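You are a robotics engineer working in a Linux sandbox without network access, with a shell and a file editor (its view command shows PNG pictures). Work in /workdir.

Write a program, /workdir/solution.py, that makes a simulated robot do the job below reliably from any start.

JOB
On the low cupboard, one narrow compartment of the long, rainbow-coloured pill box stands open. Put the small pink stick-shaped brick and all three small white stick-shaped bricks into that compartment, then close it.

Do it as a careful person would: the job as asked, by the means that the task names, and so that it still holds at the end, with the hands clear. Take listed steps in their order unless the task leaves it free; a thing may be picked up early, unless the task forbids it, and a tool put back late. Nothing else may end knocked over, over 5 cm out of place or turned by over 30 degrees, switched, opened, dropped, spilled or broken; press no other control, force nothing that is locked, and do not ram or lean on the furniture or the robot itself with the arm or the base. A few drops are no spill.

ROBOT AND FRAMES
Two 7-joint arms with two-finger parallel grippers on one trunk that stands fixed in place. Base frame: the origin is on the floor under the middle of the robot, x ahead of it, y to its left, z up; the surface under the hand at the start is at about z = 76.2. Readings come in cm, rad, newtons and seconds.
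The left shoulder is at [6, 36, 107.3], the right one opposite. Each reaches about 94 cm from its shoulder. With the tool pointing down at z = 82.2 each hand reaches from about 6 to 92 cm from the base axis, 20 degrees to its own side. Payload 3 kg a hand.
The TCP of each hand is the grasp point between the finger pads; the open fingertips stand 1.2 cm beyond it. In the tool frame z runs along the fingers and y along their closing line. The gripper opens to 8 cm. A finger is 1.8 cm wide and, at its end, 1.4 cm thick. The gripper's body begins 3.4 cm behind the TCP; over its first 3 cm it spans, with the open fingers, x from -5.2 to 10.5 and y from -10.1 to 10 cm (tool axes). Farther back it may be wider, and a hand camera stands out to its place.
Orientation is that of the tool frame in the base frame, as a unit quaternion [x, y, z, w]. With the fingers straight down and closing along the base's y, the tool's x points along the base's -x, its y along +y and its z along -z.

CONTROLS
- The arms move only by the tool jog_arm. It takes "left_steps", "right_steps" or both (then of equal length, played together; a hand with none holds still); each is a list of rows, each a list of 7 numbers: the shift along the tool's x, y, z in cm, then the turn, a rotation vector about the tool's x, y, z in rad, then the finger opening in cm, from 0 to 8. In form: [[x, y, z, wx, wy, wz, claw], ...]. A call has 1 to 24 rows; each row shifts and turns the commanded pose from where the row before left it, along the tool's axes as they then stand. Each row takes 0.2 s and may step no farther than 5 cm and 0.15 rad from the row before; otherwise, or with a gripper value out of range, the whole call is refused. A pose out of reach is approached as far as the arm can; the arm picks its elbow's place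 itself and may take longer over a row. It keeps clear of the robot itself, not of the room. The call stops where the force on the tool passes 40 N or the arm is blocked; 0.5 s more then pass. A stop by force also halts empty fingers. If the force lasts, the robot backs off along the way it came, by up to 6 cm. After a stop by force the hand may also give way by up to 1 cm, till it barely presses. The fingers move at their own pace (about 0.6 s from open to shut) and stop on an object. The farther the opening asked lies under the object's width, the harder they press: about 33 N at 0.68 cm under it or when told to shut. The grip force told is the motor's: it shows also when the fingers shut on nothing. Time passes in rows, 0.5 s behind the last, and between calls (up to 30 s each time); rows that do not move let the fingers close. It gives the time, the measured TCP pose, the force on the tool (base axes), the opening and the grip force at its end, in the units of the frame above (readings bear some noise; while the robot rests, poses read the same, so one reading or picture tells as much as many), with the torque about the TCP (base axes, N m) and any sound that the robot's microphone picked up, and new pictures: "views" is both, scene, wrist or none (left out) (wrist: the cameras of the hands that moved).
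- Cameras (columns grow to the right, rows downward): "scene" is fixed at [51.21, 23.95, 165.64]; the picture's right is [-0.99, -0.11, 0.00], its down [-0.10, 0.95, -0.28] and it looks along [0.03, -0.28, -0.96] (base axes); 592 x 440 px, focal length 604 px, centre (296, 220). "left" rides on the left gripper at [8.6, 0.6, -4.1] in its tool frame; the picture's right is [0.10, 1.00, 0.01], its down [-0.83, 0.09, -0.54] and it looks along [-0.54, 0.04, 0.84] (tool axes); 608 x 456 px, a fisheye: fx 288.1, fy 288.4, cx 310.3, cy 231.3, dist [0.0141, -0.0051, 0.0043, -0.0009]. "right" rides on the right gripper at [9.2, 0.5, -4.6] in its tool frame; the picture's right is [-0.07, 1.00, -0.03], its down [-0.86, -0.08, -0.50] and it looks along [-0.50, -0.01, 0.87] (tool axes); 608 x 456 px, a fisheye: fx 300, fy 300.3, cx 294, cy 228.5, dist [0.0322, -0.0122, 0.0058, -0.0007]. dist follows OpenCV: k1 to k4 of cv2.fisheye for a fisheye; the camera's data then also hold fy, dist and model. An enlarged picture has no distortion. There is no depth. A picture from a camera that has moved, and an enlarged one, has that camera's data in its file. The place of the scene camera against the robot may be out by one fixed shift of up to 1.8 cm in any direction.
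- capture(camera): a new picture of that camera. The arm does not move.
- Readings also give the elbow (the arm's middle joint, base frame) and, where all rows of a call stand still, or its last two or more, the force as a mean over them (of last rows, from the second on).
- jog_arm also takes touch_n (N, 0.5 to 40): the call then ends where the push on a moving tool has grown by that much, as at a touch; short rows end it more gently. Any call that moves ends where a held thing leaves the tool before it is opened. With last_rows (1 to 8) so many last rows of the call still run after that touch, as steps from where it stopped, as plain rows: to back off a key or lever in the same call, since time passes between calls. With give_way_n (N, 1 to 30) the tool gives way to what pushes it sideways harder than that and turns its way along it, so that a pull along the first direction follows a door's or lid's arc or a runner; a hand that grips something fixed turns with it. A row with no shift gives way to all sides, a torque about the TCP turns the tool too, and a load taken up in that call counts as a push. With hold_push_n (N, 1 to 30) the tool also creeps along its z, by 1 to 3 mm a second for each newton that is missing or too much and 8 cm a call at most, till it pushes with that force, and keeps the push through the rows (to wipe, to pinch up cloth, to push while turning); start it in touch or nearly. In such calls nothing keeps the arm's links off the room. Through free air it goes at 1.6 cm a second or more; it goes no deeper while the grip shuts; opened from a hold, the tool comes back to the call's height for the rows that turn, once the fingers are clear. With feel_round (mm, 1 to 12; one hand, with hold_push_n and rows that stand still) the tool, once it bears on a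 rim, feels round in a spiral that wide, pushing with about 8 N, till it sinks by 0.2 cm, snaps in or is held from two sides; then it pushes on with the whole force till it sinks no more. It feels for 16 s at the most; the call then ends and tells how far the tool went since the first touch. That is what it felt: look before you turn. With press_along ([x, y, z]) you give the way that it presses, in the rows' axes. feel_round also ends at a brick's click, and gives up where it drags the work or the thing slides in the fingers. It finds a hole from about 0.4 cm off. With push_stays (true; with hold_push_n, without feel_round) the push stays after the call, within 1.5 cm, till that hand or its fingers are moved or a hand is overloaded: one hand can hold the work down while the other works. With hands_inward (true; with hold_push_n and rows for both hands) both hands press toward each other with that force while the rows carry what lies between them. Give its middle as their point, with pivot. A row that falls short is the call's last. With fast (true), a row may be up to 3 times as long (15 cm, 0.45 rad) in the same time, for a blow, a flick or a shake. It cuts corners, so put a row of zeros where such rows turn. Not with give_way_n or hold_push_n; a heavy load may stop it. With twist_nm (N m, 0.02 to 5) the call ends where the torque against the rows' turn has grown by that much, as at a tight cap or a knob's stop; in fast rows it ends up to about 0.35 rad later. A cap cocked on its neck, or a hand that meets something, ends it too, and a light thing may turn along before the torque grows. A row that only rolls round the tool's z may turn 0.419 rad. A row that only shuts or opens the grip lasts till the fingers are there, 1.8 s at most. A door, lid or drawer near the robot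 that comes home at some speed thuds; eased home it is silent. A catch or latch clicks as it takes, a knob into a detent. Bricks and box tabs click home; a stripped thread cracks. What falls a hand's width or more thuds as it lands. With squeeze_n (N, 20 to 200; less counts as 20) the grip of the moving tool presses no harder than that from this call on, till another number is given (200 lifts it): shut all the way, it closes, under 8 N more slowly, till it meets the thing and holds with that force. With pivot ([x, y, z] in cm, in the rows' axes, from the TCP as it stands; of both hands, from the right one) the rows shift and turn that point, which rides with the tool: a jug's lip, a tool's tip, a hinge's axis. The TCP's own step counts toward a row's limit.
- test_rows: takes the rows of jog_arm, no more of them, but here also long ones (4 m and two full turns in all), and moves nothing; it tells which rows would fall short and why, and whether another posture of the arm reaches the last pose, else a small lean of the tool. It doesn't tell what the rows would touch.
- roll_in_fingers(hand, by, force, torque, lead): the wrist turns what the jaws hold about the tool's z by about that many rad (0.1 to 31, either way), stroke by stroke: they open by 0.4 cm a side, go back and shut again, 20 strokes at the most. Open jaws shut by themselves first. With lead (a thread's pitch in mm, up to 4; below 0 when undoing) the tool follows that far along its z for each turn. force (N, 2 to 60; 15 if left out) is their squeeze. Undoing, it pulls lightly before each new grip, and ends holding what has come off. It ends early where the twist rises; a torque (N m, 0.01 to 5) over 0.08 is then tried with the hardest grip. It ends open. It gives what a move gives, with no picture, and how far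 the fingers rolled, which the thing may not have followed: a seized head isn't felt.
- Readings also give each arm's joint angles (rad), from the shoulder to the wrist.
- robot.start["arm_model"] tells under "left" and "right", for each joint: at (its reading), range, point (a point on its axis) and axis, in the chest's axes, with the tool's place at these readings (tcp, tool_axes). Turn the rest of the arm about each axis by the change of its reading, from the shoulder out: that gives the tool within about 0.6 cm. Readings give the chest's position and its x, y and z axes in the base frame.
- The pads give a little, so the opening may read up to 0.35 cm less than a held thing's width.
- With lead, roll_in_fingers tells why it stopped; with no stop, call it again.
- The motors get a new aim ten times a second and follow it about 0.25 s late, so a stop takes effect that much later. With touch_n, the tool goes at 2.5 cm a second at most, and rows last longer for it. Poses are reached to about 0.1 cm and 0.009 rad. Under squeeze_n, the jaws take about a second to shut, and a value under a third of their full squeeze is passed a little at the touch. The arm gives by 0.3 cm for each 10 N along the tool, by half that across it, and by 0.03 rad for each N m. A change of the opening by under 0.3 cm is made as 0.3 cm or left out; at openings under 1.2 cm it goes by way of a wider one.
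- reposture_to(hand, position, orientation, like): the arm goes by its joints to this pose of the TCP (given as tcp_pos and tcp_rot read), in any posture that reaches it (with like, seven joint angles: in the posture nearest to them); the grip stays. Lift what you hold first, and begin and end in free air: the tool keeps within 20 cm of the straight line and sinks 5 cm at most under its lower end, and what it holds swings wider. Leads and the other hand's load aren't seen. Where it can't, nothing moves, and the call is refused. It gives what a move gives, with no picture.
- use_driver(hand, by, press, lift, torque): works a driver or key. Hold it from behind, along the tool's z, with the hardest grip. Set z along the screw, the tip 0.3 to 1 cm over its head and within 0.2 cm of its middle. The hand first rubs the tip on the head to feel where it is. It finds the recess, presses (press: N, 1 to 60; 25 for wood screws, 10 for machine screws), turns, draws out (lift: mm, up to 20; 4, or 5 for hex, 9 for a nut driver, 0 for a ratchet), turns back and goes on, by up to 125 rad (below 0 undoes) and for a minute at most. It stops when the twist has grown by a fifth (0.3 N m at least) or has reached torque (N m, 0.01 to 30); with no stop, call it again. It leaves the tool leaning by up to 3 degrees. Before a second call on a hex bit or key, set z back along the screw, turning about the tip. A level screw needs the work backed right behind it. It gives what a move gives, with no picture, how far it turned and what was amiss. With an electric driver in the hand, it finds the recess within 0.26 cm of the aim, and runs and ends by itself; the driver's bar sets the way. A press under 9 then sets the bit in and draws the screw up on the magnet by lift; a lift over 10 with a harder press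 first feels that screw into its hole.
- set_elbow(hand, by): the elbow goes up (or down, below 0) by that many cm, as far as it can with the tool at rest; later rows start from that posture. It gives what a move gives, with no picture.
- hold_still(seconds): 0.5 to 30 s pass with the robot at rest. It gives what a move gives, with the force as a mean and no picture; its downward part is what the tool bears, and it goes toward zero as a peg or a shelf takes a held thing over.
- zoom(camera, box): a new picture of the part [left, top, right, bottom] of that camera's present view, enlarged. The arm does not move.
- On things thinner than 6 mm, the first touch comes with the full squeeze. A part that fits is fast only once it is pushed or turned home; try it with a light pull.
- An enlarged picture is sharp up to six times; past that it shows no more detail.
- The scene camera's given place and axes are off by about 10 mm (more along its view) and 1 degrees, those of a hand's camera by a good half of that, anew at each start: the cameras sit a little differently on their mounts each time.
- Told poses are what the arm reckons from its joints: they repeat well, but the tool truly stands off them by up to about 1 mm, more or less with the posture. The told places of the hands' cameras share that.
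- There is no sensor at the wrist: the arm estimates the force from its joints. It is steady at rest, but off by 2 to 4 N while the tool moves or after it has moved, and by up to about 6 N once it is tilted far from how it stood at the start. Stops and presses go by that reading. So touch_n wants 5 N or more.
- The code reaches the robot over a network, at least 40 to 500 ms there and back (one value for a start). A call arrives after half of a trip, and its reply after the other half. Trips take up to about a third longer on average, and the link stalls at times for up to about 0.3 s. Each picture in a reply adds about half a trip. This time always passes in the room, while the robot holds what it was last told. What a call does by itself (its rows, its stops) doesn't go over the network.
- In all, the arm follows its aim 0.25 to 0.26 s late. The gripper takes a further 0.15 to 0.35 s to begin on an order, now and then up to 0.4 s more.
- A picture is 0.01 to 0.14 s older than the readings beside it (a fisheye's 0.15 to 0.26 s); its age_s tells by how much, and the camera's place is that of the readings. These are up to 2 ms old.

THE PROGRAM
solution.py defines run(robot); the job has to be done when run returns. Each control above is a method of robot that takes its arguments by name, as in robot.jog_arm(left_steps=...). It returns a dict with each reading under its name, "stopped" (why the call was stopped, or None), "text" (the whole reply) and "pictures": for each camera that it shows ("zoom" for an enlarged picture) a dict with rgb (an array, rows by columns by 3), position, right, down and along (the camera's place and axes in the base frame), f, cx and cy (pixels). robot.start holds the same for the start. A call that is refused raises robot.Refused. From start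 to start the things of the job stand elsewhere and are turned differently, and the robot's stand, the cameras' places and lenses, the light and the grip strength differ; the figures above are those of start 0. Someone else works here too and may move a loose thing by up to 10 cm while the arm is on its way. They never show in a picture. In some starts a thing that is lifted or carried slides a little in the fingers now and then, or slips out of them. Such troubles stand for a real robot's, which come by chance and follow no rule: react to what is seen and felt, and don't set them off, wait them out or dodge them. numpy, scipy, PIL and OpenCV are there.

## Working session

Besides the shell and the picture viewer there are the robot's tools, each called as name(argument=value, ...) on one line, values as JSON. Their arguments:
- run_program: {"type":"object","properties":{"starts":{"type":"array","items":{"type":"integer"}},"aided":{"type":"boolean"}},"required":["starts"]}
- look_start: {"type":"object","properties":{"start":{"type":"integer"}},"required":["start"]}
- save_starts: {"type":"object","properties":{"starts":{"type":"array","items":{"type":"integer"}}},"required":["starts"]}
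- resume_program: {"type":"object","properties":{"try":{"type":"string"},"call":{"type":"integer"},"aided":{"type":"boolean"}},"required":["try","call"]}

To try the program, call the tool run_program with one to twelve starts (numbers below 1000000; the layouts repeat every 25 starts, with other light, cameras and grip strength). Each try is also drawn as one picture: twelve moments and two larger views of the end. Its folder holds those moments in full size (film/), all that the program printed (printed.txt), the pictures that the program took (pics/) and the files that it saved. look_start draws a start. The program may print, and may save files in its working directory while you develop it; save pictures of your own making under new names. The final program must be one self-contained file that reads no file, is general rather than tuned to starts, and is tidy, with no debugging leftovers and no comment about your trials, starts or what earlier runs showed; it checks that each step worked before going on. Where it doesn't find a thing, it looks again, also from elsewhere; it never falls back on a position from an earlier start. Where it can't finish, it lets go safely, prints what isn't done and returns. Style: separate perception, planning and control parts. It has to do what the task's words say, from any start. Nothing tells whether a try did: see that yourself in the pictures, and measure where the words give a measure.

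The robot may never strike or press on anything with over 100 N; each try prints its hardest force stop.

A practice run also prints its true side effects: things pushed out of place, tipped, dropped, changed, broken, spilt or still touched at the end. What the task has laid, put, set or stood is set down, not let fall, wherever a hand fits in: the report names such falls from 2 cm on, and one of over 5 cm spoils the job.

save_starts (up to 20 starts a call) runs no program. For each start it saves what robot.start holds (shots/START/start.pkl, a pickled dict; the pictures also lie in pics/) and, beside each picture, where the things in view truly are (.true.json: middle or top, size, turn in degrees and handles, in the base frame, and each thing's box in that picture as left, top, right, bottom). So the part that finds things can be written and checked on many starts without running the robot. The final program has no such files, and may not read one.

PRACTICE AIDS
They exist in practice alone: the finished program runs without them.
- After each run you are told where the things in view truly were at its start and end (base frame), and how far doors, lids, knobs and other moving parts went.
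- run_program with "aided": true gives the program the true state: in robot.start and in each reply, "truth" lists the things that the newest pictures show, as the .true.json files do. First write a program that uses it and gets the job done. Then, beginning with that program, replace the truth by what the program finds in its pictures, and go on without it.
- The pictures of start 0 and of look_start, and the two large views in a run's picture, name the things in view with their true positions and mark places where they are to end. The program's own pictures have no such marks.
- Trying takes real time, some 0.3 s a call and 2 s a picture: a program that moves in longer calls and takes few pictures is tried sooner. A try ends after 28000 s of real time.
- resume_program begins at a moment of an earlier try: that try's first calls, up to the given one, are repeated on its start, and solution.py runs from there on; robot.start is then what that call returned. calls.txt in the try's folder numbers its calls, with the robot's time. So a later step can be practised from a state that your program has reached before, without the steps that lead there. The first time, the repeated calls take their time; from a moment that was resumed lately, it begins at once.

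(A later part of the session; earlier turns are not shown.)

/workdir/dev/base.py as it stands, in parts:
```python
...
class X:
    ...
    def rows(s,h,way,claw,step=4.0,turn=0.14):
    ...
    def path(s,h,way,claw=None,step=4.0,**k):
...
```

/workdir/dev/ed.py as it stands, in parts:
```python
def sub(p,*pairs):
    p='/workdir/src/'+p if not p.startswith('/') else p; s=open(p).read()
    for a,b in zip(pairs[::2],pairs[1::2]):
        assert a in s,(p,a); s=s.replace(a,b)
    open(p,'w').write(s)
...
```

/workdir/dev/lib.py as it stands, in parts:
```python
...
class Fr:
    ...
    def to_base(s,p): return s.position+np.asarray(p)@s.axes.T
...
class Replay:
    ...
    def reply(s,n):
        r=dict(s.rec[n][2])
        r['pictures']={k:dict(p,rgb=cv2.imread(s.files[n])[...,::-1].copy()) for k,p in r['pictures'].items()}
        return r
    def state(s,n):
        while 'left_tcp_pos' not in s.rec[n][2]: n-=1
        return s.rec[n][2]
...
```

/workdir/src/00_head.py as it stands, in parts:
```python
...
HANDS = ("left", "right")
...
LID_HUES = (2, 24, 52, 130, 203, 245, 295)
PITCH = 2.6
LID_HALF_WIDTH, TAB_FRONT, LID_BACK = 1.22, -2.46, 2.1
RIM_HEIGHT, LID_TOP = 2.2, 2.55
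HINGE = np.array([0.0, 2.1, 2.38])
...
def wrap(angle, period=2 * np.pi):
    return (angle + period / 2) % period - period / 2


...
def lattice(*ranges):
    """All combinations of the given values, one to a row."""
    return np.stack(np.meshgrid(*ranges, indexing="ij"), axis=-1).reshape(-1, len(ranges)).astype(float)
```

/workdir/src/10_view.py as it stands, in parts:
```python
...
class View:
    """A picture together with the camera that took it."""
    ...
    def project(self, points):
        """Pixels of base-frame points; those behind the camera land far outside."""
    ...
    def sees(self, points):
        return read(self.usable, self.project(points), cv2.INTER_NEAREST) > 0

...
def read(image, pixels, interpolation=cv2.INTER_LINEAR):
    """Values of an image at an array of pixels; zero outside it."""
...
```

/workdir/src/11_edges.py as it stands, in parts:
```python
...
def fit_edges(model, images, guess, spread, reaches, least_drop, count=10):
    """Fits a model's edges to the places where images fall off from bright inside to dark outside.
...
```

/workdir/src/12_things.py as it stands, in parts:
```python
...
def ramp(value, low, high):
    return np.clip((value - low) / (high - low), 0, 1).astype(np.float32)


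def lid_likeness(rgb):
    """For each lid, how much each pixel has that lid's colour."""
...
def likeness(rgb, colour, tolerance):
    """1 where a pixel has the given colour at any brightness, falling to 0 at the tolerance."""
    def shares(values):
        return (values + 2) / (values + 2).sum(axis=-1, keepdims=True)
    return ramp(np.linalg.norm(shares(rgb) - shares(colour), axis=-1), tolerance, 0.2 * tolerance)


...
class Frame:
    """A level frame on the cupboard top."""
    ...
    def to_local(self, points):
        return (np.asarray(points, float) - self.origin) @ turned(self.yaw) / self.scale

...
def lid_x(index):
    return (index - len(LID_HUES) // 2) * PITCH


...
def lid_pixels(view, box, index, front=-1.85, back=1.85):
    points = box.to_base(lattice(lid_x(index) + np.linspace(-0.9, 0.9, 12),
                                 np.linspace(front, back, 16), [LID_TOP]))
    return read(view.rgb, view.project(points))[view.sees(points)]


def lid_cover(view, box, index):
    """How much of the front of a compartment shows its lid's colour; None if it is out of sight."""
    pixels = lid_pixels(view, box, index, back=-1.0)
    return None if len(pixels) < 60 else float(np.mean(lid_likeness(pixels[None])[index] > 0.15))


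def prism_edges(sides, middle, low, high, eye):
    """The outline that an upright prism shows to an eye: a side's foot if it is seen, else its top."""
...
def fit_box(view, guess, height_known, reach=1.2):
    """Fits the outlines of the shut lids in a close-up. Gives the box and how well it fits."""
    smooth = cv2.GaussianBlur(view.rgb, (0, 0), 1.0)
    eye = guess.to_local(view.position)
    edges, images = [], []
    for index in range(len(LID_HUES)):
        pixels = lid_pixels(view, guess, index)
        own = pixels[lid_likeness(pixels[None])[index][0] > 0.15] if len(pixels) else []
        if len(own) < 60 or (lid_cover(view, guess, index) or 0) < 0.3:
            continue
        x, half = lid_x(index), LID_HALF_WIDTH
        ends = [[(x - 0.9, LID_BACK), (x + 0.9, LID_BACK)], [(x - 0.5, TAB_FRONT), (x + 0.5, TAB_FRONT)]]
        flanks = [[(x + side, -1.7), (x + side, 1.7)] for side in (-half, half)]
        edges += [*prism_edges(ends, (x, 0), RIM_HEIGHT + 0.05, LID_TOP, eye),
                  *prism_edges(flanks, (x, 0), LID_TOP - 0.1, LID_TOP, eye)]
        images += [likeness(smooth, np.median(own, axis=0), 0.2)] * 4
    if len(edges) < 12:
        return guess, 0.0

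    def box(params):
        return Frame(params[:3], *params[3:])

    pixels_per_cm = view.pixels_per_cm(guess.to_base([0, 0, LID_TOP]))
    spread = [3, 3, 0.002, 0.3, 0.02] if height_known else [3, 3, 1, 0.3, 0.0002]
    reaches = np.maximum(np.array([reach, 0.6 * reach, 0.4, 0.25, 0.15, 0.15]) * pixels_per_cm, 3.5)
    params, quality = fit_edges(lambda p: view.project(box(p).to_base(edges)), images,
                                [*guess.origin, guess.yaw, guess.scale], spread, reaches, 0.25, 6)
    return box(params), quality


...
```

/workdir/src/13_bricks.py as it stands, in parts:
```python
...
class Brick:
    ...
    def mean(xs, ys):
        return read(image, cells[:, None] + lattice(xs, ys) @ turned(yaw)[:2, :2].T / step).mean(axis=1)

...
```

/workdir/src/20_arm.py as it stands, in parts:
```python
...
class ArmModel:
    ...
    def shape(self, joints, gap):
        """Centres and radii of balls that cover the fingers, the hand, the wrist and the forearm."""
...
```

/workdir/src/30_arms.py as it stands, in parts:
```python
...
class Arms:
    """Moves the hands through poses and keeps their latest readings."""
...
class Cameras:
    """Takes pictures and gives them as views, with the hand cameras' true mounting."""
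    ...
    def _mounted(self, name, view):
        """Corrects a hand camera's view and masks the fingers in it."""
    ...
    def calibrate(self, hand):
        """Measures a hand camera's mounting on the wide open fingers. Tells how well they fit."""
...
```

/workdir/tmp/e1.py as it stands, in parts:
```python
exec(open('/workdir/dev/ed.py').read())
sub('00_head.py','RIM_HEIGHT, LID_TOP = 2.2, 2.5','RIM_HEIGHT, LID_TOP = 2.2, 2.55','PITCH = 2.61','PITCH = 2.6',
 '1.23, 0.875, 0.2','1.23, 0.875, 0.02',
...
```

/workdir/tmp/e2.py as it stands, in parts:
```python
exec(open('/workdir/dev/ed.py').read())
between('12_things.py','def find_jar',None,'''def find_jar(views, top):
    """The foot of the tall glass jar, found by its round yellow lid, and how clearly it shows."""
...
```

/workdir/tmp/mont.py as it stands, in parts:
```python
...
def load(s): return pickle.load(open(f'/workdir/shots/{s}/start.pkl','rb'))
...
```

```bash
cd /workdir && cat dev/wrap.py dev/hooks.py dev/lib.py dev/ed.py dev/show.py dev/build.py
```

```text
# ---------------- development wrapper (not part of the final program) ----------------
import pickle as _pk, time as _tm, traceback as _tb, functools as _ft
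np.set_printoptions(precision=2, suppress=True, linewidth=200)
_S = {'truth': None, 'n': 0, 'log': None, 'rec': [], 'job': None, 'depth': 0}
def _log(*a):
    print(f"[{_S['n']}]" + ' ' * _S['depth'], *a, file=_S['log'], flush=True)
def _strip(r):
    r = dict(r); r['pictures'] = {k: {a: b for a, b in p.items() if a != 'rgb'} for k, p in (r.get('pictures') or {}).items()}
    return r
class _Proxy:
    def __init__(s, r):
        s._r = r; s.start = r.start; s.Refused = r.Refused; _S['truth'] = r.start.get('truth')
        _S['rec'].append(('start', {}, dict(r.start)))
    def __getattr__(s, name):
        def call(**k):
            _S['n'] += 1
            try: r = getattr(s._r, name)(**k)
            except s.Refused as e:
                _log('REFUSED', name, e); _S['rec'].append((name, k, str(e))); raise
            _S['rec'].append((name, k, _strip(r)))
            if r.get('truth'): _S['truth'] = r['truth']
            if name == 'jog_arm':
                for h in HANDS:
                    if h + '_steps' in k:
                        _log('  jog', h[0], len(k[h + '_steps']), r[h + '_tcp_pos'], 'F', r[h + '_contact_force'], 'gap', r[h + '_finger_gap'], 't', r['clock'], r['stopped'] or '', r.get('sound') or '')
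            return r
        return call
def _fmt(v):
    if isinstance(v, Frame): return f"F({v.origin} {np.degrees(v.yaw):.1f} s{v.scale:.3f})"
    if isinstance(v, Pose): return f"P({v.position} {np.degrees(v.yaw):.0f} {np.degrees(v.lean):.0f})"
    if isinstance(v, Brick): return f"{v.colour}({v.frame.origin} {np.degrees(v.frame.yaw):.0f} q{v.score:.2f}{_err(v)})"
    if isinstance(v, Grip): return f"G({v.hand} {_fmt(v.pose)} gap{v.gap:.1f} skew={np.degrees(v.skew):.0f} direct={v.direct})"
    if isinstance(v, (list, tuple)): return '[' + ', '.join(_fmt(x) for x in v[:7]) + (f'..{len(v)}' if len(v) > 7 else '') + ']'
    if isinstance(v, (float, np.floating)): return f"{v:.2f}"
    if isinstance(v, (View, dict)): return '.'
    return str(v)[:80]
def _tb_(name): return [t for t in _S['truth'] or [] if t['name'] == name]
def _err(b):
    T = _tb_('four-stud brick')
    if not T: return ''
    t = min(T, key=lambda t: np.linalg.norm(np.array(t['centre'][:2]) - b.frame.origin[:2]))
    return f" err{b.frame.origin[:2] - t['centre'][:2]} {np.degrees(wrap(b.frame.yaw - np.radians(t['yaw']), np.pi)):.0f}"
def _boxerr(b):
    T = _tb_('parts box')
    return f"err{b.origin - T[0]['top'] + [0, 0, 0.16]} {np.degrees(wrap(b.yaw - np.radians(T[0]['yaw']))):.1f}" if T else ''
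def _trace(owner, name, show=lambda r, a: _fmt(r), args=None):
    f = owner[name] if isinstance(owner, dict) else getattr(owner, name, None)
    if f is None: return
    @_ft.wraps(f)
    def g(*a, **k):
        t = _tm.process_time()
        if args: _log('>', name, args(a))
        _S['depth'] += 1
        try: r = f(*a, **k)
        except Setback as e:
            _log('!', name, e); raise
        finally: _S['depth'] -= 1
        if show: _log(name, show(r, a), f'({_tm.process_time() - t:.1f}s)')
        return r
    if isinstance(owner, dict): owner[name] = g
    else: setattr(owner, name, g)
exec(_HOOKS)
_run = run
def run(robot, logname='log.txt'):
    _S.update(n=0, log=open(logname, 'w'), rec=[], depth=0)
    t = _tm.time()
    try: _run(_Proxy(robot))
    except Exception:
        _log(_tb.format_exc()); print(_tb.format_exc()[-500:])
    finally:
        if logname == 'log.txt': _pk.dump(_S['rec'], open('rec.pkl', 'wb'))
        _log('real', _tm.time() - t)
_G = globals()
_trace(_G, 'fit_box', lambda r, a: _fmt(r) + _boxerr(r[0]))
_trace(_G, 'find_top')
_trace(_G, 'find_jar', lambda r, a: _fmt(r) + str([r[0][:2] - t['centre'][:2] for t in _tb_('glass storage jar')]))
_trace(Surveyor, 'refit_brick')
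_trace(Pilot, 'settle')
_trace(Pilot, 'unwind', lambda r, a: f'{a[1]} {a[0].arms.joints(a[1])}')
_trace(Surveyor, 'inspect')
_trace(Surveyor, 'raised_bricks')
_trace(Cameras, 'calibrate', lambda r, a: f"{a[1]} {r:.2f} {a[0].corrections[a[1]][:3]}")
_trace(Surveyor, 'scan', lambda r, a: _fmt(a[0].scene.bricks))
_trace(Surveyor, 'overview', lambda r, a: f'compartment {a[0].scene.compartment}')
_trace(Surveyor, 'refit_box')
_trace(Planner, 'route')
_trace(Planner, 'grips', lambda r, a: _fmt(r[:2]) + str(len(r)))
_trace(Planner, 'relays', lambda r, a: _fmt(r[:2]) + str(len(r)))
_trace(Planner, 'lid_strokes', lambda r, a: a[1] + _fmt([(s[0], c) for s, c in r[:2]]))
for _n in [n for n, f in vars(Job).items() if callable(f) and not n.startswith('__') and n not in ('wanted','credible','report','holding','check_hold','rise','make_way','settle','let_go')]:
    _trace(Job, _n, None, lambda a: _fmt(a[1:]))
import glob,pickle,json,sys,time,os
PADGEO=(-0.56,0.99,0.937,0.862)
for _f in sorted(glob.glob('/workdir/src/[0-8]*.py')): exec(compile(open(_f).read(),_f,'exec'))
np.set_printoptions(precision=2,suppress=True,linewidth=160)
class Fr:
    def __init__(s,st,h): s.position=np.array(st[h+'_tcp_pos']); s.axes=Rotation.from_quat(st[h+'_tcp_rot']).as_matrix()
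    def to_base(s,p): return s.position+np.asarray(p)@s.axes.T
def start(s): return pickle.load(open(f'/workdir/shots/{s}/start.pkl','rb'))
def truth(s): return sum([json.load(open(f'/workdir/shots/{s}/pics/000_{c}.true.json'))['things'] for c in('scene','left','right')],[])
def fake_zoom(v,pts,n=608):
    l=(np.asarray(pts)-v.position)@v.axes.T; t=l[:,:2]/l[:,2:]; lo,hi=t.min(0),t.max(0); f=n/(hi-lo).max(); c=n/2-f*(lo+hi)/2
    u,w=np.meshgrid(np.arange(n),np.arange(n)); rays=np.dstack([(u-c[0]+.5)/f,(w-c[1]+.5)/f,u*0+1])@v.axes
    return View(dict(rgb=read(v.rgb,v.project(v.position+rays)),position=v.position,right=v.axes[0],down=v.axes[1],along=v.axes[2],f=f,cx=c[0],cy=c[1]))
def hide_fingers(v,P,gap=8):
    for s in(-1,1):
        v.hide(P.to_base(lattice([-1.1,1.1],[s*(gap/2-.2),s*(gap/2+1.7)],[-0.8,1.4])))
        v.hide(P.to_base(np.r_[lattice([-1.2,1.2],[s*(gap/2+.5),s*(gap/2+1.8)],[-0.4]),lattice([-1.2,1.2],[s*(gap/2+.5),s*(gap/2+3)],[-3.4])]))
class Done(BaseException): pass
class Replay:
    class Refused(Exception): pass
    def __init__(s,d,stop=10**9):
        s.d=d; s.rec=pickle.load(open(d+'/rec.pkl','rb')); s.start=s.rec[0][2]; s.n=0; s.stop=stop
        fs=sorted(glob.glob(d+'/pics/*.png'),key=lambda f:int(os.path.basename(f).split('_')[0]))[3:]
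        s.files=dict(zip([n for n,x in enumerate(s.rec) if n and isinstance(x[2],dict) and x[2]['pictures']],fs))
    def reply(s,n):
        r=dict(s.rec[n][2])
        r['pictures']={k:dict(p,rgb=cv2.imread(s.files[n])[...,::-1].copy()) for k,p in r['pictures'].items()}
        return r
    def state(s,n):
        while 'left_tcp_pos' not in s.rec[n][2]: n-=1
        return s.rec[n][2]
    def __getattr__(s,name):
        def call(**k):
            s.n+=1
            if s.n>=len(s.rec) or s.n>s.stop or s.rec[s.n][0]!=name: raise Done(f'at {s.n} {name}')
            return s.reply(s.n)
        return call
def replay(d,stop=10**9):
    r=Replay(d,stop); j=Job(r)
    try: j.carry_out()
    except Done as e: print('replay ended',e)
    return j,r
def sub(p,*pairs):
    p='/workdir/src/'+p if not p.startswith('/') else p; s=open(p).read()
    for a,b in zip(pairs[::2],pairs[1::2]):
        assert a in s,(p,a); s=s.replace(a,b)
    open(p,'w').write(s)
def between(p,a,b,new):
    p='/workdir/src/'+p; s=open(p).read(); i=s.index(a); j=s.index(b,i) if b else len(s)
    open(p,'w').write(s[:i]+new+s[j:])
# show.py cols size run:call,call ... -> tmp/a.png
exec(open('/workdir/dev/lib.py').read())
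cols,S=int(sys.argv[1]),int(sys.argv[2]); ims=[]
for a in sys.argv[3:]:
    d,ns=a.split(':'); r=Replay('/workdir/runs/'+d)
    for part in ns.split(','):
        lo,hi=(part.split('-')*2)[:2]
        for n in [n for n in r.files if int(lo)<=n<=int(hi)]:
            im=cv2.imread(r.files[n]); k=S/max(im.shape[:2]); im=cv2.resize(im,None,fx=k,fy=k,interpolation=cv2.INTER_AREA)
            o=np.zeros((S,S,3),np.uint8); o[:im.shape[0],:im.shape[1]]=im[:S,:S]; cv2.putText(o,f'{d}:{n}',(3,14),0,0.5,(0,255,0),1); ims.append(o)
ims+=[ims[0]*0]*(-len(ims)%cols)
cv2.imwrite('/workdir/tmp/a.png',np.vstack([np.hstack(ims[i:i+cols]) for i in range(0,len(ims),cols)]))
import glob,sys
s=''.join(open(f).read() for f in sorted(glob.glob('/workdir/src/*.py')))
if 'final' not in sys.argv:
    s+=open('/workdir/dev/wrap.py').read().replace('exec(_HOOKS)',open('/workdir/dev/hooks.py').read())
open(sys.argv[sys.argv.index('-o')+1] if '-o' in sys.argv else '/workdir/solution.py','w').write(s)
compile(s,'solution.py','exec'); print(len(s.split('\n')),'lines')
```

```bash
cd /workdir && python dev/show.py 2 600 012_start15:51,57 && grep -n "fit_box" runs/012_start15/log.txt | cut -c1-150 | head -30
```

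```text
6:[5]     fit_box [F([68.98  3.69 74.97] 165.6 s1.000), 0.70]err[ 0.28 -0.01 -0.27] -0.4 (0.1s)
22:[14]     fit_box [F([68.92  3.82 74.92] 165.6 s1.000), 0.70]err[ 0.22  0.12 -0.32] -0.4 (0.1s)
51:[35]      fit_box [F([68.59  3.48 75.23] 165.2 s0.994), 0.50]err[-0.11 -0.22 -0.01] -0.8 (0.1s)
52:[35]     refit_box . (0.1s)
79:[51]      fit_box [F([68.73  3.4  75.25] 165.1 s1.004), 0.44]err[ 0.03 -0.3   0.01] -0.9 (0.1s)
80:[55]      fit_box [F([68.85  3.26 75.25] 165.5 s0.994), 0.65]err[ 0.15 -0.44  0.01] -0.5 (0.1s)
81:[55]     refit_box None (0.6s)
84:[57]      fit_box [F([68.73  3.48 75.25] 165.2 s1.002), 0.48]err[ 0.03 -0.22  0.01] -0.8 (0.1s)
85:[61]      fit_box [F([68.84  3.26 75.25] 165.5 s0.994), 0.63]err[ 0.14 -0.44  0.01] -0.5 (0.1s)
86:[61]     refit_box None (0.6s)
89:[63]      fit_box [F([68.74  3.48 75.25] 165.3 s1.002), 0.48]err[ 0.04 -0.22  0.01] -0.7 (0.1s)
90:[67]      fit_box [F([68.85  3.26 75.25] 165.5 s0.994), 0.64]err[ 0.15 -0.44  0.01] -0.5 (0.1s)
91:[67]     refit_box None (0.6s)
94:[69]      fit_box [F([68.74  3.48 75.25] 165.3 s1.002), 0.49]err[ 0.04 -0.22  0.01] -0.7 (0.1s)
95:[73]      fit_box [F([68.84  3.26 75.25] 165.5 s0.994), 0.65]err[ 0.14 -0.44  0.01] -0.5 (0.1s)
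96:[73]     refit_box None (0.6s)
121:[87]     fit_box [F([68.92  3.6  75.25] 165.6 s0.992), 0.72]err[ 0.22 -0.1   0.01] -0.4 (0.1s)
148:[107]      fit_box [F([68.64  3.45 75.25] 165.1 s0.995), 0.48]err[-0.06 -0.25  0.01] -0.9 (0.1s)
149:[111]      fit_box [F([68.77  3.21 75.25] 165.5 s0.993), 0.64]err[ 0.07 -0.49  0.01] -0.5 (0.1s)
150:[111]     refit_box None (0.6s)
153:[113]      fit_box [F([68.77  3.46 75.25] 165.1 s1.001), 0.47]err[ 0.07 -0.24  0.01] -0.9 (0.1s)
154:[117]      fit_box [F([68.77  3.2  75.25] 165.5 s0.993), 0.65]err[ 0.07 -0.5   0.01] -0.5 (0.1s)
155:[117]     refit_box None (0.6s)
158:[119]      fit_box [F([68.76  3.45 75.25] 165.1 s1.002), 0.48]err[ 0.06 -0.25  0.01] -0.9 (0.1s)
159:[123]      fit_box [F([68.77  3.2  75.25] 165.5 s0.993), 0.65]err[ 0.07 -0.5   0.01] -0.5 (0.1s)
160:[123]     refit_box None (0.6s)
163:[125]      fit_box [F([68.75  3.45 75.25] 165.2 s1.001), 0.44]err[ 0.05 -0.25  0.01] -0.8 (0.1s)
164:[129]      fit_box [F([68.77  3.2  75.25] 165.5 s0.993), 0.65]err[ 0.07 -0.5   0.01] -0.5 (0.1s)
165:[129]     refit_box None (0.6s)
190:[142]     fit_box [F([68.93  3.6  75.25] 165.6 s0.992), 0.71]err[ 0.23 -0.1   0.01] -0.4 (0.1s)
```

View /workdir/tmp/a.png

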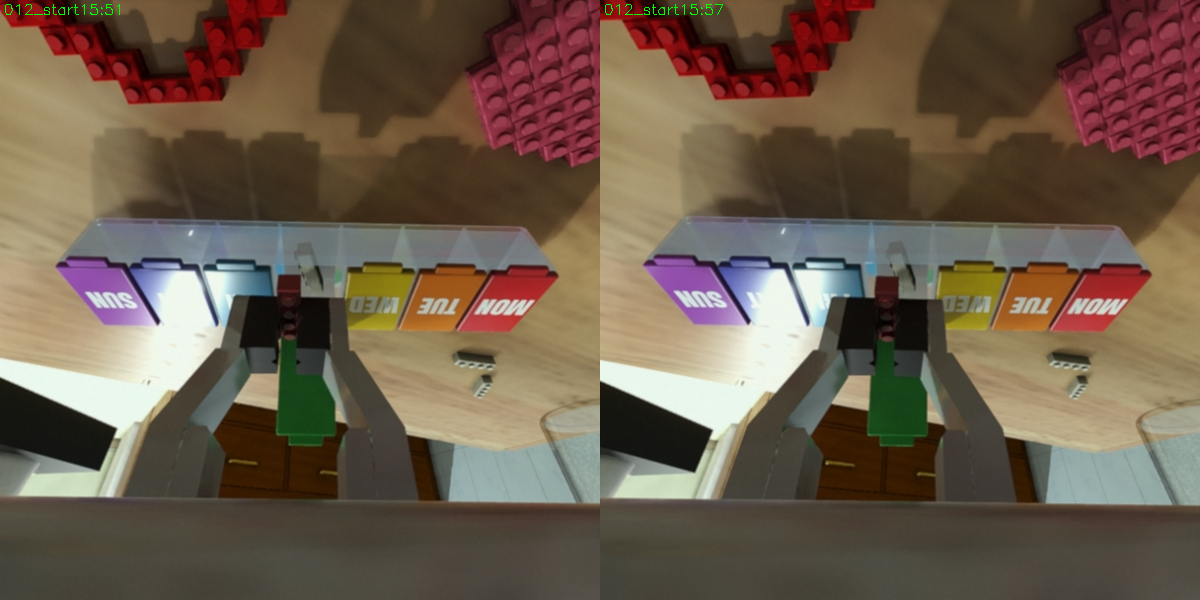

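```bash
cd /workdir && cat > dev/boxset.py <<'E'
exec(open('/workdir/dev/lib.py').read())
import re
out=[]
for d in sorted(glob.glob('/workdir/runs/0*_start*')):
    if not os.path.exists(d+'/rec.pkl'): continue
    try:
        r=Replay(d); arms=Arms(r); cams=Cameras(r,arms)
        for h in HANDS: q=cams.calibrate(h)
    except BaseException as e:
        print(d,'skip',repr(e)); continue
    cnt=0
    for line in open(d+'/log.txt'):
        m=re.match(r'\[(\d+)\]\s+fit_box \[F\(\[(.*?)\] (\S+) s(\S+)\), (\S+)\]err\[(.*?)\] (\S+)',line)
        if not m: continue
        n=int(m[1]); o=np.array(m[2].split(),float); e=np.array(m[6].split(),float); yaw=np.radians(float(m[3])-float(m[7]))
        name=r.rec[n][1]['camera']; arms.readings=r.state(n)
        v=cams._mounted(name,View(r.reply(n)['pictures']['zoom']))
        out.append(dict(d=os.path.basename(d),n=n,name=name,view=dict(vars(v),rgb=v.rgb.astype(np.uint8)),origin=o-e,yaw=yaw,known=abs(float(m[4])-1)>1e-4 or abs(e[2])<0.03))
        cnt+=1
    print(d,cnt)
pickle.dump(out,open('/workdir/tmp/boxset.pkl','wb'))
E
python dev/boxset.py | tr '\n' ';'; ls -la tmp/boxset.pkl; nproc
```

```text
/workdir/runs/006_start0 2;/workdir/runs/006_start7 2;/workdir/runs/007_start2 8;/workdir/runs/007_start7 8;/workdir/runs/008_start0 17;/workdir/runs/008_start1 15;/workdir/runs/008_start11 17;/workdir/runs/008_start13 8;/workdir/runs/008_start14 9;/workdir/runs/008_start17 17;/workdir/runs/008_start19 15;/workdir/runs/008_start5 9;/workdir/runs/008_start8 15;/workdir/runs/008_start9 18;/workdir/runs/009_start8 2;/workdir/runs/011_start0 10;/workdir/runs/011_start1 8;/workdir/runs/011_start17 9;/workdir/runs/011_start19 9;/workdir/runs/011_start8 10;/workdir/runs/011_start9 10;/workdir/runs/012_start0 10;/workdir/runs/012_start10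 9;/workdir/runs/012_start12 11;/workdir/runs/012_start15 27;/workdir/runs/012_start16 9;/workdir/runs/012_start18 8;/workdir/runs/012_start3 8;/workdir/runs/012_start4 9;/workdir/runs/012_start6 10;-rw-r--r-- 1 agent agent 471860705 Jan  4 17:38 tmp/boxset.pkl
2
```

```bash
cd /workdir && cat > dev/boxtest.py <<'E'
exec(open('/workdir/dev/lib.py').read())
D=pickle.load(open('/workdir/tmp/boxset.pkl','rb'))
rng=np.random.default_rng(0); rows=[]
for x in D:
    v=View.__new__(View); vars(v).update(x['view']); v.rgb=v.rgb.astype(np.float32)
    T=Frame(x['origin'],x['yaw']); g=Frame(x['origin']+[*rng.normal(0,.2,2),0],x['yaw']+rng.normal(0,.01))
    b,q=fit_box(v,g,True)
    e=T.to_local(b.origin); dist=np.linalg.norm(v.position-T.origin)
    rows.append((x['d'],x['n'],dist,e[0],e[1],np.degrees(wrap(b.yaw-T.yaw)),q))
pickle.dump(rows,open('/workdir/tmp/boxrows_%s.pkl'%sys.argv[1],'wb'))
A=np.array([r[2:] for r in rows])
for nm,m in (('near',A[:,0]<24),('far',A[:,0]>=24)):
    print(nm,m.sum(),'rms',np.sqrt((A[m,1:4]**2).mean(0)),'max',np.abs(A[m,1:4]).max(0),'q pct',np.percentile(A[m,4],[0,5,25,50]))
for r in rows:
    if r[6]<0.55 or r[2]<24 and (abs(r[3])>0.15 or abs(r[4])>0.25): print(r[0],r[1],np.array(r[2:]))
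E
python dev/boxtest.py a
```

```text
near 115 rms [0.07 0.21 0.44] max [0.38 0.44 0.91] q pct [0.41 0.48 0.65 0.71]
far 204 rms [0.16 0.17 0.36] max [0.34 0.46 0.93] q pct [0.63 0.68 0.79 0.86]
007_start7 49 [13.57  0.07  0.27  0.24  0.63]
008_start0 32 [14.25 -0.01  0.28 -0.24  0.75]
008_start11 50 [14.91  0.09  0.3  -0.52  0.66]
008_start17 51 [13.69  0.1   0.37 -0.27  0.67]
011_start0 48 [14.2  -0.04  0.31 -0.47  0.72]
011_start1 71 [14.15  0.11  0.32  0.19  0.47]
011_start17 57 [12.93  0.15  0.41 -0.78  0.88]
011_start17 75 [12.68  0.09  0.37 -0.7   0.91]
011_start19 52 [12.98 -0.03  0.28  0.1   0.67]
011_start19 104 [13.06  0.01  0.34  0.53  0.7 ]
011_start19 128 [14.42  0.01  0.28 -0.02  0.96]
011_start8 33 [13.68  0.02  0.26  0.29  0.74]
011_start8 49 [13.81 -0.03  0.27  0.19  0.72]
011_start8 65 [13.89 -0.02  0.29  0.19  0.7 ]
011_start8 124 [13.04  0.09  0.44  0.16  0.62]
012_start0 55 [14.31 -0.01  0.36 -0.48  0.7 ]
012_start0 131 [ 8.45 -0.01 -0.34  0.65  0.77]
012_start0 159 [15.64 -0.09  0.28 -0.34  0.92]
012_start10 33 [14.51  0.12  0.26  0.36  0.68]
012_start10 49 [14.2  -0.04  0.28 -0.04  0.65]
012_start10 66 [14.17 -0.07  0.27 -0.17  0.58]
012_start12 53 [14.97  0.01  0.26 -0.22  0.73]
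012_start12 106 [16.04  0.05  0.3  -0.52  0.74]
012_start15 35 [14.64  0.05  0.22 -0.84  0.5 ]
012_start15 51 [14.25 -0.09  0.31 -0.84  0.41]
012_start15 57 [14.14  0.03  0.23 -0.91  0.48]
012_start15 63 [14.15  0.02  0.23 -0.8   0.49]
012_start15 69 [14.15 -0.08  0.21 -0.81  0.47]
012_start15 107 [14.41 -0.01  0.26 -0.85  0.49]
012_start15 113 [14.03 -0.    0.24 -0.9   0.48]
012_start15 119 [14.04 -0.    0.26 -0.9   0.48]
012_start15 125 [14.04 -0.11  0.25 -0.84  0.45]
012_start16 69 [13.6   0.04  0.31  0.13  0.61]
012_start16 88 [13.08  0.07  0.3  -0.04  0.71]
012_start16 120 [13.17  0.12  0.26  0.07  0.7 ]
012_start18 84 [13.89 -0.19  0.19 -0.36  0.6 ]
012_start3 109 [15.51  0.05 -0.42  0.75  0.79]
012_start6 66 [13.89  0.38  0.23  0.31  0.82]
```

```bash
cd /workdir && cat > dev/boxov.py <<'E'
exec(open('/workdir/dev/lib.py').read())
D=pickle.load(open('/workdir/tmp/boxset.pkl','rb')); ims=[]
for a in sys.argv[1:]:
    d,n=a.split(':'); x=[x for x in D if x['d']==d and x['n']==int(n)][0]
    v=View.__new__(View); vars(v).update(x['view']); v.rgb=v.rgb.astype(np.float32)
    T=Frame(x['origin'],x['yaw']); b,q=fit_box(v,T,True)
    K=3; im=cv2.resize(x['view']['rgb'][...,::-1],None,fx=K,fy=K,interpolation=cv2.INTER_CUBIC)
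    for F,col in((T,(0,255,0)),(b,(255,255,255))):
        eye=F.to_local(v.position)
        for i in range(7):
            X,half=lid_x(i),LID_HALF_WIDTH
            ends = [[(X - 0.9, LID_BACK), (X + 0.9, LID_BACK)], [(X - 0.5, TAB_FRONT), (X + 0.5, TAB_FRONT)]]
            flanks = [[(X + side, -1.7), (X + side, 1.7)] for side in (-half, half)]
            for e in [*prism_edges(ends, (X, 0), RIM_HEIGHT + 0.05, LID_TOP, eye),*prism_edges(flanks, (X, 0), LID_TOP - 0.1, LID_TOP, eye)]:
                p=((v.project(F.to_base(e))+.5)*K-.5).round().astype(int); cv2.line(im,tuple(p[0]),tuple(p[1]),col,1)
    p=v.project(T.to_base(lattice([-9.3,9.3],[-2.6,2.3],[2.4])))*K; lo=np.maximum(p.min(0)-20,0).astype(int); hi=(p.max(0)+20).astype(int)
    c=im[lo[1]:hi[1],lo[0]:hi[0]]; ims.append(cv2.resize(c,(1500,int(c.shape[0]*1500/c.shape[1]))))
cv2.imwrite('/workdir/tmp/a.png',np.vstack(ims))
E
python dev/boxov.py 012_start15:57 011_start8:124 012_start0:55 012_start6:66
```

```text
(no output)
```

View /workdir/tmp/a.png

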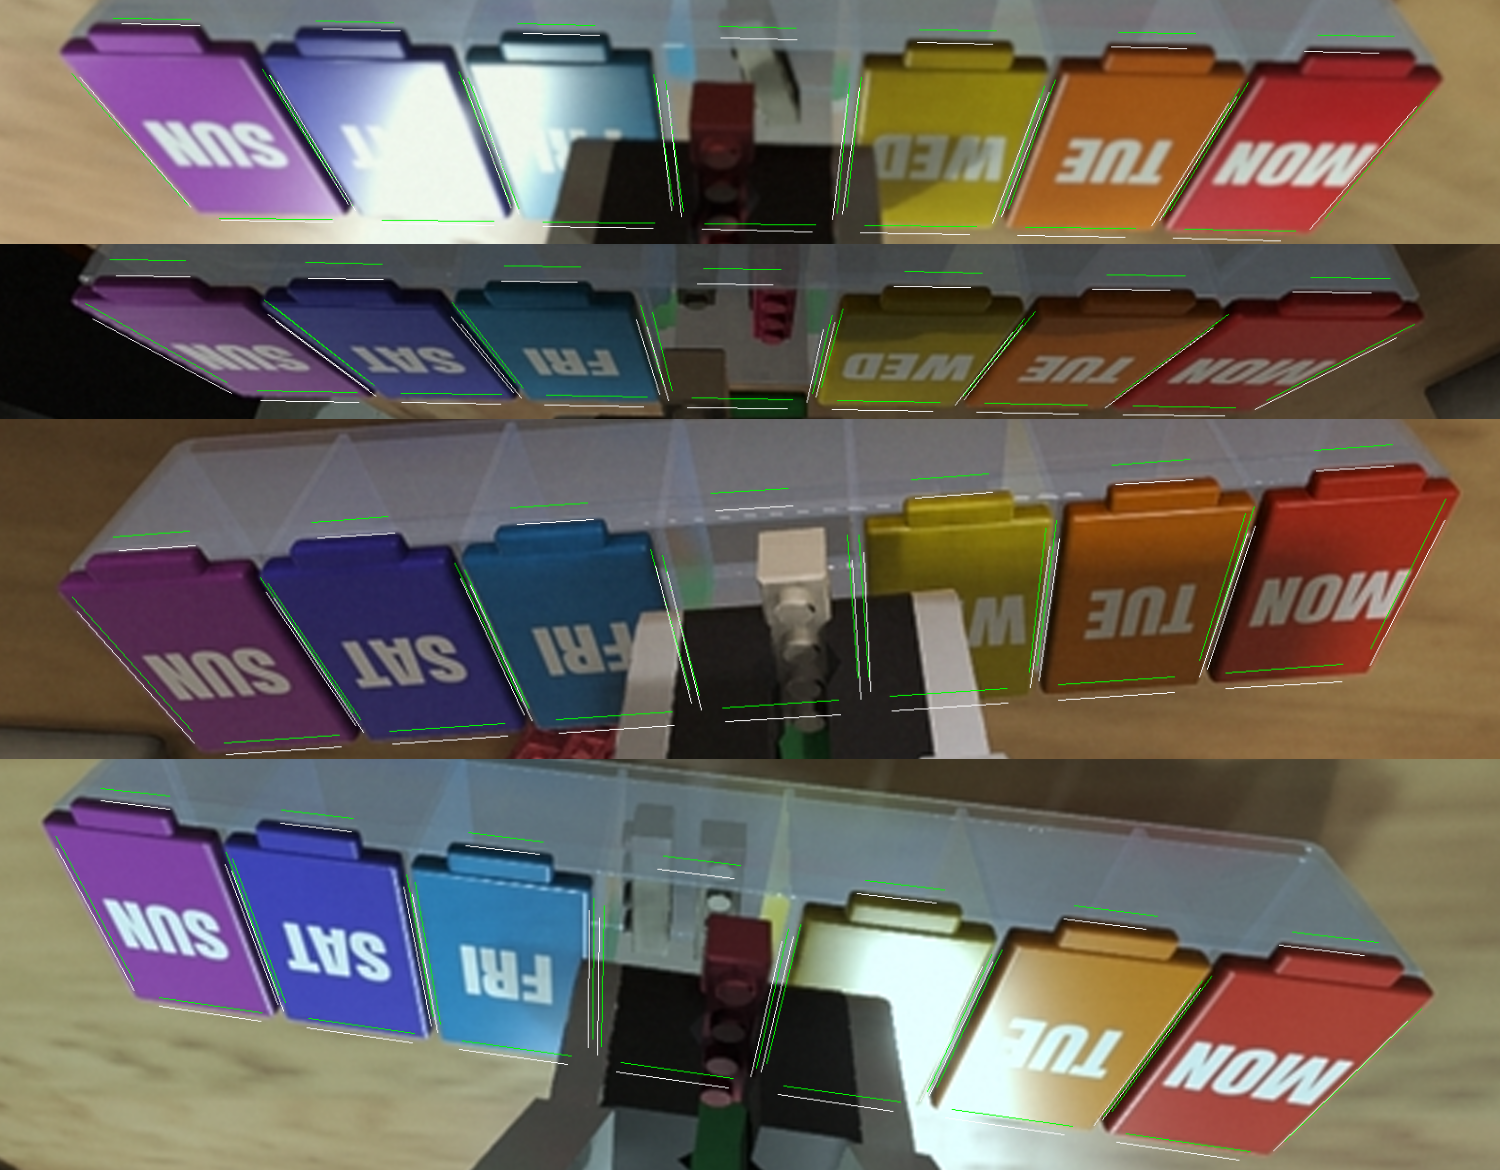

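```bash
cd /workdir && cat > dev/boxtune.py <<'E'
exec(open('/workdir/dev/lib.py').read())
D=pickle.load(open('/workdir/tmp/boxset.pkl','rb'))
seen={}; V=[]
for x in D:
    v=View.__new__(View); vars(v).update(x['view']); 
    near=np.linalg.norm(v.position-x['origin'])<24
    k=(x['d'],near); seen[k]=seen.get(k,0)+1
    if seen[k]<=(6 if near else 2): V.append((x,v))
def like2(rgb, colour, tolerance):
    def tint(values):
        return (values + 2) / (values + 2).sum(axis=-1, keepdims=True) - 1 / 3
    own=tint(colour); seen=tint(rgb); strength=np.linalg.norm(own)
    share=np.clip(seen@own/strength**2,P['lo'],3)[...,None]
    tol=min(tolerance,P['rel']*strength)
    return ramp(np.linalg.norm(seen-share*own,axis=-1)/np.maximum(share[...,0],1),tol,0.2*tol)
def fit_box(view, guess, height_known, reach=1.2):
    smooth = cv2.GaussianBlur(view.rgb, (0, 0), 1.0)
    eye = guess.to_local(view.position)
    edges, images = [], []
    for index in range(len(LID_HUES)):
        pixels = lid_pixels(view, guess, index)
        own = pixels[lid_likeness(pixels[None])[index][0] > 0.15] if len(pixels) else []
        if len(own) < 60 or (lid_cover(view, guess, index) or 0) < P['cover']:
            continue
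        x, half = lid_x(index), P['half']
        flanks = [[(x + side, -1.7), (x + side, 1.7)] for side in (-half, half)]
        edges += [*prism_edges([[(x - 0.9, P['back']), (x + 0.9, P['back'])]], (x, 0), P['bfoot'], P['top'], eye),
                  *prism_edges([[(x - 0.5, P['tab']), (x + 0.5, P['tab'])]], (x, 0), P['foot'], P['top'], eye),
                  *prism_edges(flanks, (x, 0), P['ffoot'], P['top'], eye)]
        images += [(like2 if P['new'] else likeness)(smooth, np.median(own, axis=0), 0.2)] * 4
    if len(edges) < 12:
        return guess, 0.0
    def box(params):
        return Frame(params[:3], *params[3:])
    pixels_per_cm = view.pixels_per_cm(guess.to_base([0, 0, LID_TOP]))
    spread = [3, 3, 0.002, 0.3, 0.02] if height_known else [3, 3, 1, 0.3, 0.0002]
    reaches = np.maximum(np.array([reach, 0.6 * reach, 0.4, 0.25, 0.15, 0.15]) * pixels_per_cm, 3.5)
    if P['mask']:
        keep=[view.sees(guess.to_base(e[:2])).all() for e in edges]
        edges=[e for e,k in zip(edges,keep) if k]; images=[e for e,k in zip(images,keep) if k]
    params, quality = fit_edges(lambda p: view.project(box(p).to_base(edges)), images,
                                [*guess.origin, guess.yaw, guess.scale], spread, reaches, 0.25, 6)
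    return box(params), quality
base=dict(half=1.22,back=2.1,tab=-2.46,foot=2.25,bfoot=2.25,ffoot=2.45,top=2.55,new=0,cover=0.3,lo=1,rel=1.0,mask=0)
for ch in eval(sys.argv[1]):
    P=dict(base,**ch); rng=np.random.default_rng(0); A=[]
    for x,v0 in V:
        v=copy.copy(v0); v.rgb=v.rgb.astype(np.float32)
        T=Frame(x['origin'],x['yaw']); g=Frame(x['origin']+[*rng.normal(0,.2,2),0],x['yaw']+rng.normal(0,.01))
        b,q=fit_box(v,g,True); e=T.to_local(b.origin)
        A.append((np.linalg.norm(v.position-T.origin),e[0],-e[1]*np.sign(T.to_local(v.position)[1]),np.degrees(wrap(b.yaw-T.yaw)),100*(b.scale-1),q))
    A=np.array(A); print(ch)
    for nm,m in (('near',A[:,0]<24),('far ',A[:,0]>=24)):
        print('  ',nm,m.sum(),'mean',A[m,1:5].mean(0),'sd',A[m,1:5].std(0),'max',np.abs(A[m,1:4]).max(0),'q',np.percentile(A[m,5],[0,5,25,50]),flush=True)
E
OMP_NUM_THREADS=1 python dev/boxtune.py "[{},dict(tab=-2.4,foot=2.42),dict(tab=-2.4,foot=2.42,new=1,mask=1),dict(tab=-2.4,foot=2.42,new=1,lo=0.7,rel=0.8,mask=1)]" & 
OMP_NUM_THREADS=1 python dev/boxtune.py "[dict(tab=-2.4,foot=2.42,mask=1,cover=0.7),dict(tab=-2.4,foot=2.42,new=1,cover=0.7,mask=1),dict(tab=-2.4,foot=2.42,new=1,cover=0.7,mask=1,ffoot=2.33,half=1.2)]" > tmp/o2.txt; wait; cat tmp/o2.txt
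```

```text
{}
   near 108 mean [ 0.    0.18 -0.19 -0.17] sd [0.07 0.11 0.39 0.59] max [0.31 0.44 1.01] q [0.   0.48 0.63 0.7 ]
   far  60 mean [ 0.03  0.07 -0.02 -0.39] sd [0.14 0.13 0.33 0.46] max [0.34 0.32 0.85] q [0.65 0.7  0.76 0.85]
{'tab': -2.4, 'foot': 2.42}
   near 108 mean [-0.   -0.03 -0.15 -0.01] sd [0.07 0.11 0.37 0.6 ] max [0.31 0.42 1.01] q [0.   0.7  0.81 0.86]
   far  60 mean [ 0.03  0.03 -0.01 -0.21] sd [0.14 0.14 0.32 0.42] max [0.34 0.39 0.9 ] q [0.75 0.85 0.89 0.93]
{'tab': -2.4, 'foot': 2.42, 'new': 1, 'mask': 1}
   near 108 mean [-0.   -0.02 -0.15 -0.09] sd [0.07 0.11 0.37 0.59] max [0.31 0.42 1.01] q [0.   0.74 0.85 0.92]
   far  60 mean [ 0.02  0.03 -0.01 -0.23] sd [0.14 0.14 0.32 0.41] max [0.34 0.39 0.9 ] q [0.75 0.85 0.89 0.93]
{'tab': -2.4, 'foot': 2.42, 'new': 1, 'lo': 0.7, 'rel': 0.8, 'mask': 1}
   near 108 mean [-0.01 -0.06 -0.1   0.17] sd [0.07 0.11 0.37 0.6 ] max [0.31 0.39 1.01] q [0.   0.7  0.78 0.84]
   far  60 mean [0.02 0.   0.02 0.24] sd [0.15 0.14 0.32 0.43] max [0.33 0.41 0.85] q [0.7  0.74 0.79 0.84]
{'tab': -2.4, 'foot': 2.42, 'mask': 1, 'cover': 0.7}
   near 108 mean [-0.01 -0.03 -0.14 -0.  ] sd [0.07 0.11 0.37 0.62] max [0.31 0.42 1.01] q [0.   0.7  0.85 0.92]
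   far  60 mean [ 0.03  0.03 -0.01 -0.21] sd [0.14 0.14 0.32 0.42] max [0.34 0.39 0.9 ] q [0.75 0.85 0.89 0.93]
{'tab': -2.4, 'foot': 2.42, 'new': 1, 'cover': 0.7, 'mask': 1}
   near 108 mean [-0.   -0.03 -0.14 -0.09] sd [0.07 0.11 0.37 0.59] max [0.31 0.42 1.01] q [0.   0.74 0.85 0.92]
   far  60 mean [ 0.02  0.03 -0.01 -0.23] sd [0.14 0.14 0.32 0.41] max [0.34 0.39 0.9 ] q [0.75 0.85 0.89 0.93]
{'tab': -2.4, 'foot': 2.42, 'new': 1, 'cover': 0.7, 'mask': 1, 'ffoot': 2.33, 'half': 1.2}
   near 108 mean [-0.   -0.03 -0.14  0.32] sd [0.07 0.11 0.37 0.64] max [0.31 0.42 1.01] q [0.   0.74 0.83 0.88]
   far  60 mean [ 0.03  0.03 -0.01 -0.1 ] sd [0.14 0.14 0.32 0.42] max [0.37 0.39 0.89] q [0.73 0.83 0.89 0.92]
```

```bash
cd /workdir && python - <<'E'
exec(open('dev/ed.py').read())
sub('00_head.py',"1.22, -2.46, 2.1\nRIM_HEIGHT, LID_TOP = 2.2, 2.55","1.22, -2.4, 2.1\nRIM_HEIGHT, LID_TOP = 2.2, 2.55")
sub('12_things.py','''        ends = [[(x - 0.9, LID_BACK), (x + 0.9, LID_BACK)], [(x - 0.5, TAB_FRONT), (x + 0.5, TAB_FRONT)]]
        flanks = [[(x + side, -1.7), (x + side, 1.7)] for side in (-half, half)]
        edges += [*prism_edges(ends, (x, 0), RIM_HEIGHT + 0.05, LID_TOP, eye),
                  *prism_edges(flanks, (x, 0), LID_TOP - 0.1, LID_TOP, eye)]
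        images += [likeness(smooth, np.median(own, axis=0), 0.2)] * 4
    if len(edges) < 12:
''','''        back, tab = [(x - 0.9, LID_BACK), (x + 0.9, LID_BACK)], [(x - 0.5, TAB_FRONT), (x + 0.5, TAB_FRONT)]
        flanks = [[(x + side, -1.7), (x + side, 1.7)] for side in (-half, half)]
        outline = [*prism_edges([back], (x, 0), RIM_HEIGHT + 0.05, LID_TOP, eye),
                   *prism_edges([tab, *flanks], (x, 0), LID_TOP - 0.14, LID_TOP, eye)]
        outline = [edge for edge in outline if view.sees(guess.to_base(edge[:2])).all()]
        edges += outline
        images += [likeness(smooth, np.median(own, axis=0), 0.2)] * len(outline)
    if len(edges) < 8:
''')
E
OMP_NUM_THREADS=1 python dev/boxtest.py b
```

```text
near 115 rms [0.06 0.1  0.4 ] max [0.2  0.42 0.85] q pct [0.59 0.73 0.84 0.89]
far 204 rms [0.16 0.16 0.35] max [0.36 0.46 0.95] q pct [0.72 0.81 0.89 0.92]
008_start14 127 [13.66  0.06 -0.27 -0.37  0.94]
012_start0 131 [ 8.45 -0.   -0.33  0.6   0.75]
012_start18 84 [13.89 -0.2  -0.04 -0.3   0.9 ]
012_start3 109 [15.51  0.05 -0.42  0.75  0.94]
012_start6 83 [13.97 -0.03 -0.25  0.25  0.87]
```

```bash
cd /workdir && grep -n -B14 -A3 "! settle" runs/012_start12/log.txt | cut -c1-260 | head -60
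```

```text
118-[74]       jog r 1 [61.47, 13.88, 79.37] F [1.2, 1.5, -0.5] gap 1.29 t 125.8  
119-[75]       jog r 1 [61.46, 13.89, 80.39] F [-0.2, 0.4, -1.0] gap 1.29 t 126.6  
120-[76]       jog r 2 [59.43, 13.72, 80.4] F [0.8, 1.1, -1.1] gap 1.29 t 127.6  
121-[76]    unwind right [ 0.74  0.9   0.01  1.39 -0.01  0.84  0.72] (0.0s)
122-[76]   > stow []
123-[76]    > take []
124-[76]     > aim []
125-[76]      > hover [[pink([71.87 17.93 75.5 ] 29 q1.00 err[-0.33 -0.37] 0), white([56.12 18.15 75.5 ] 73 q1.00 err[-0.38 -0.25] -1)]]
126-[76]       grips [G(right P([56.12 18.15 76.73] 223 0) gap2.9 skew=30 direct=True), G(left P([71.87 17.93 76.73] 199 0) gap2.0 skew=10 direct=True)]174 (0.8s)
127-[76]       route [P([59.5  13.79 85.5 ] 182 0), P([56.12 18.15 85.5 ] 223 0), P([56.12 18.15 80.43] 223 0)] (0.0s)
128-[77]         jog r 1 [59.43, 13.72, 80.37] F [1.0, 1.0, -1.4] gap 2.88 t 129.7  
129-[78]         jog r 12 [56.05, 18.13, 80.44] F [-0.9, -0.9, 0.1] gap 2.88 t 132.7  
130-[79]      refit_brick white([56.38 18.41 75.5 ] 74 q1.00 err[-0.12  0.01] -0) (0.0s)
131-[80]        jog r 5 [56.29, 18.39, 79.18] F [-0.8, 1.3, 2.0] gap 2.88 t 134.9 stopped in row 5 (right hand): the force on the tool changed by as much as was asked; the commanded pose now lies on the row's line, as far along as the tool got 
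132:[80]      ! settle the right hand stopped short: stopped in row 5 (right hand): the force on the tool changed by as much as was asked; the commanded pose now lies on the row's line, as far along as the tool got
133-[80]     ! take the right hand stopped short: stopped in row 5 (right hand): the force on the tool changed by as much as was asked; the commanded pose now lies on the row's line, as far along as the tool got
134-[80]    ! stow the right hand stopped short: stopped in row 5 (right hand): the force on the tool changed by as much as was asked; the commanded pose now lies on the row's line, as far along as the tool got
135-[80]   ! work the right hand stopped short: stopped in row 5 (right hand): the force on the tool changed by as much as was asked; the commanded pose now lies on the row's line, as far along as the tool got
--
179-[110]       jog l 1 [61.51, 14.88, 79.38] F [0.2, 0.6, -0.5] gap 1.26 t 187.9  
180-[111]       jog l 1 [61.52, 14.89, 80.43] F [-0.1, 0.4, -2.0] gap 1.26 t 188.8  
181-[112]       jog l 3 [58.99, 14.59, 80.45] F [1.1, 2.0, -1.1] gap 1.26 t 190.0  
182-[112]    unwind left [ 0.3   0.51  0.08  2.13 -0.08  0.5   0.46] (0.0s)
183-[112]   > stow []
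184-[112]    > take []
185-[112]     > aim []
186-[112]      > hover [[white([56.15 18.11 75.53] 73 q1.00 err[-0.35 -0.29] -1)]]
187-[112]       grips [G(left P([56.15 18.11 76.76] 93 0) gap2.4 skew=-20 direct=True), G(left P([56.15 18.07 76.86] 93 -7) gap2.4 skew=-20 direct=True)]150 (0.4s)
188-[112]       route [P([59.06 14.62 85.53] 181 0), P([57.61 16.36 85.53] 137 0), P([56.15 18.11 85.53] 93 0), P([56.15 18.11 80.46] 93 0)] (0.0s)
189-[113]         jog l 1 [59.02, 14.59, 80.47] F [1.2, 2.0, -1.2] gap 2.37 t 191.7  
190-[114]         jog l 20 [56.1, 18.09, 80.48] F [0.8, 0.6, 0.6] gap 2.37 t 196.3  
191-[115]      refit_brick white([56.52 18.35 75.53] 73 q0.99 err[ 0.02 -0.05] -1) (0.0s)
192-[116]        jog l 5 [56.57, 18.27, 79.29] F [-0.5, 2.5, 0.5] gap 2.37 t 198.3 stopped in row 4 (left hand): the force on the tool changed by as much as was asked; the commanded pose now lies on the row's line, as far along as the tool got 
193:[116]      ! settle the left hand stopped short: stopped in row 4 (left hand): the force on the tool changed by as much as was asked; the commanded pose now lies on the row's line, as far along as the tool got
194-[116]     ! take the left hand stopped short: stopped in row 4 (left hand): the force on the tool changed by as much as was asked; the commanded pose now lies on the row's line, as far along as the tool got
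195-[116]    ! stow the left hand stopped short: stopped in row 4 (left hand): the force on the tool changed by as much as was asked; the commanded pose now lies on the row's line, as far along as the tool got
196-[116]   ! work the left hand stopped short: stopped in row 4 (left hand): the force on the tool changed by as much as was asked; the commanded pose now lies on the row's line, as far along as the tool got
```

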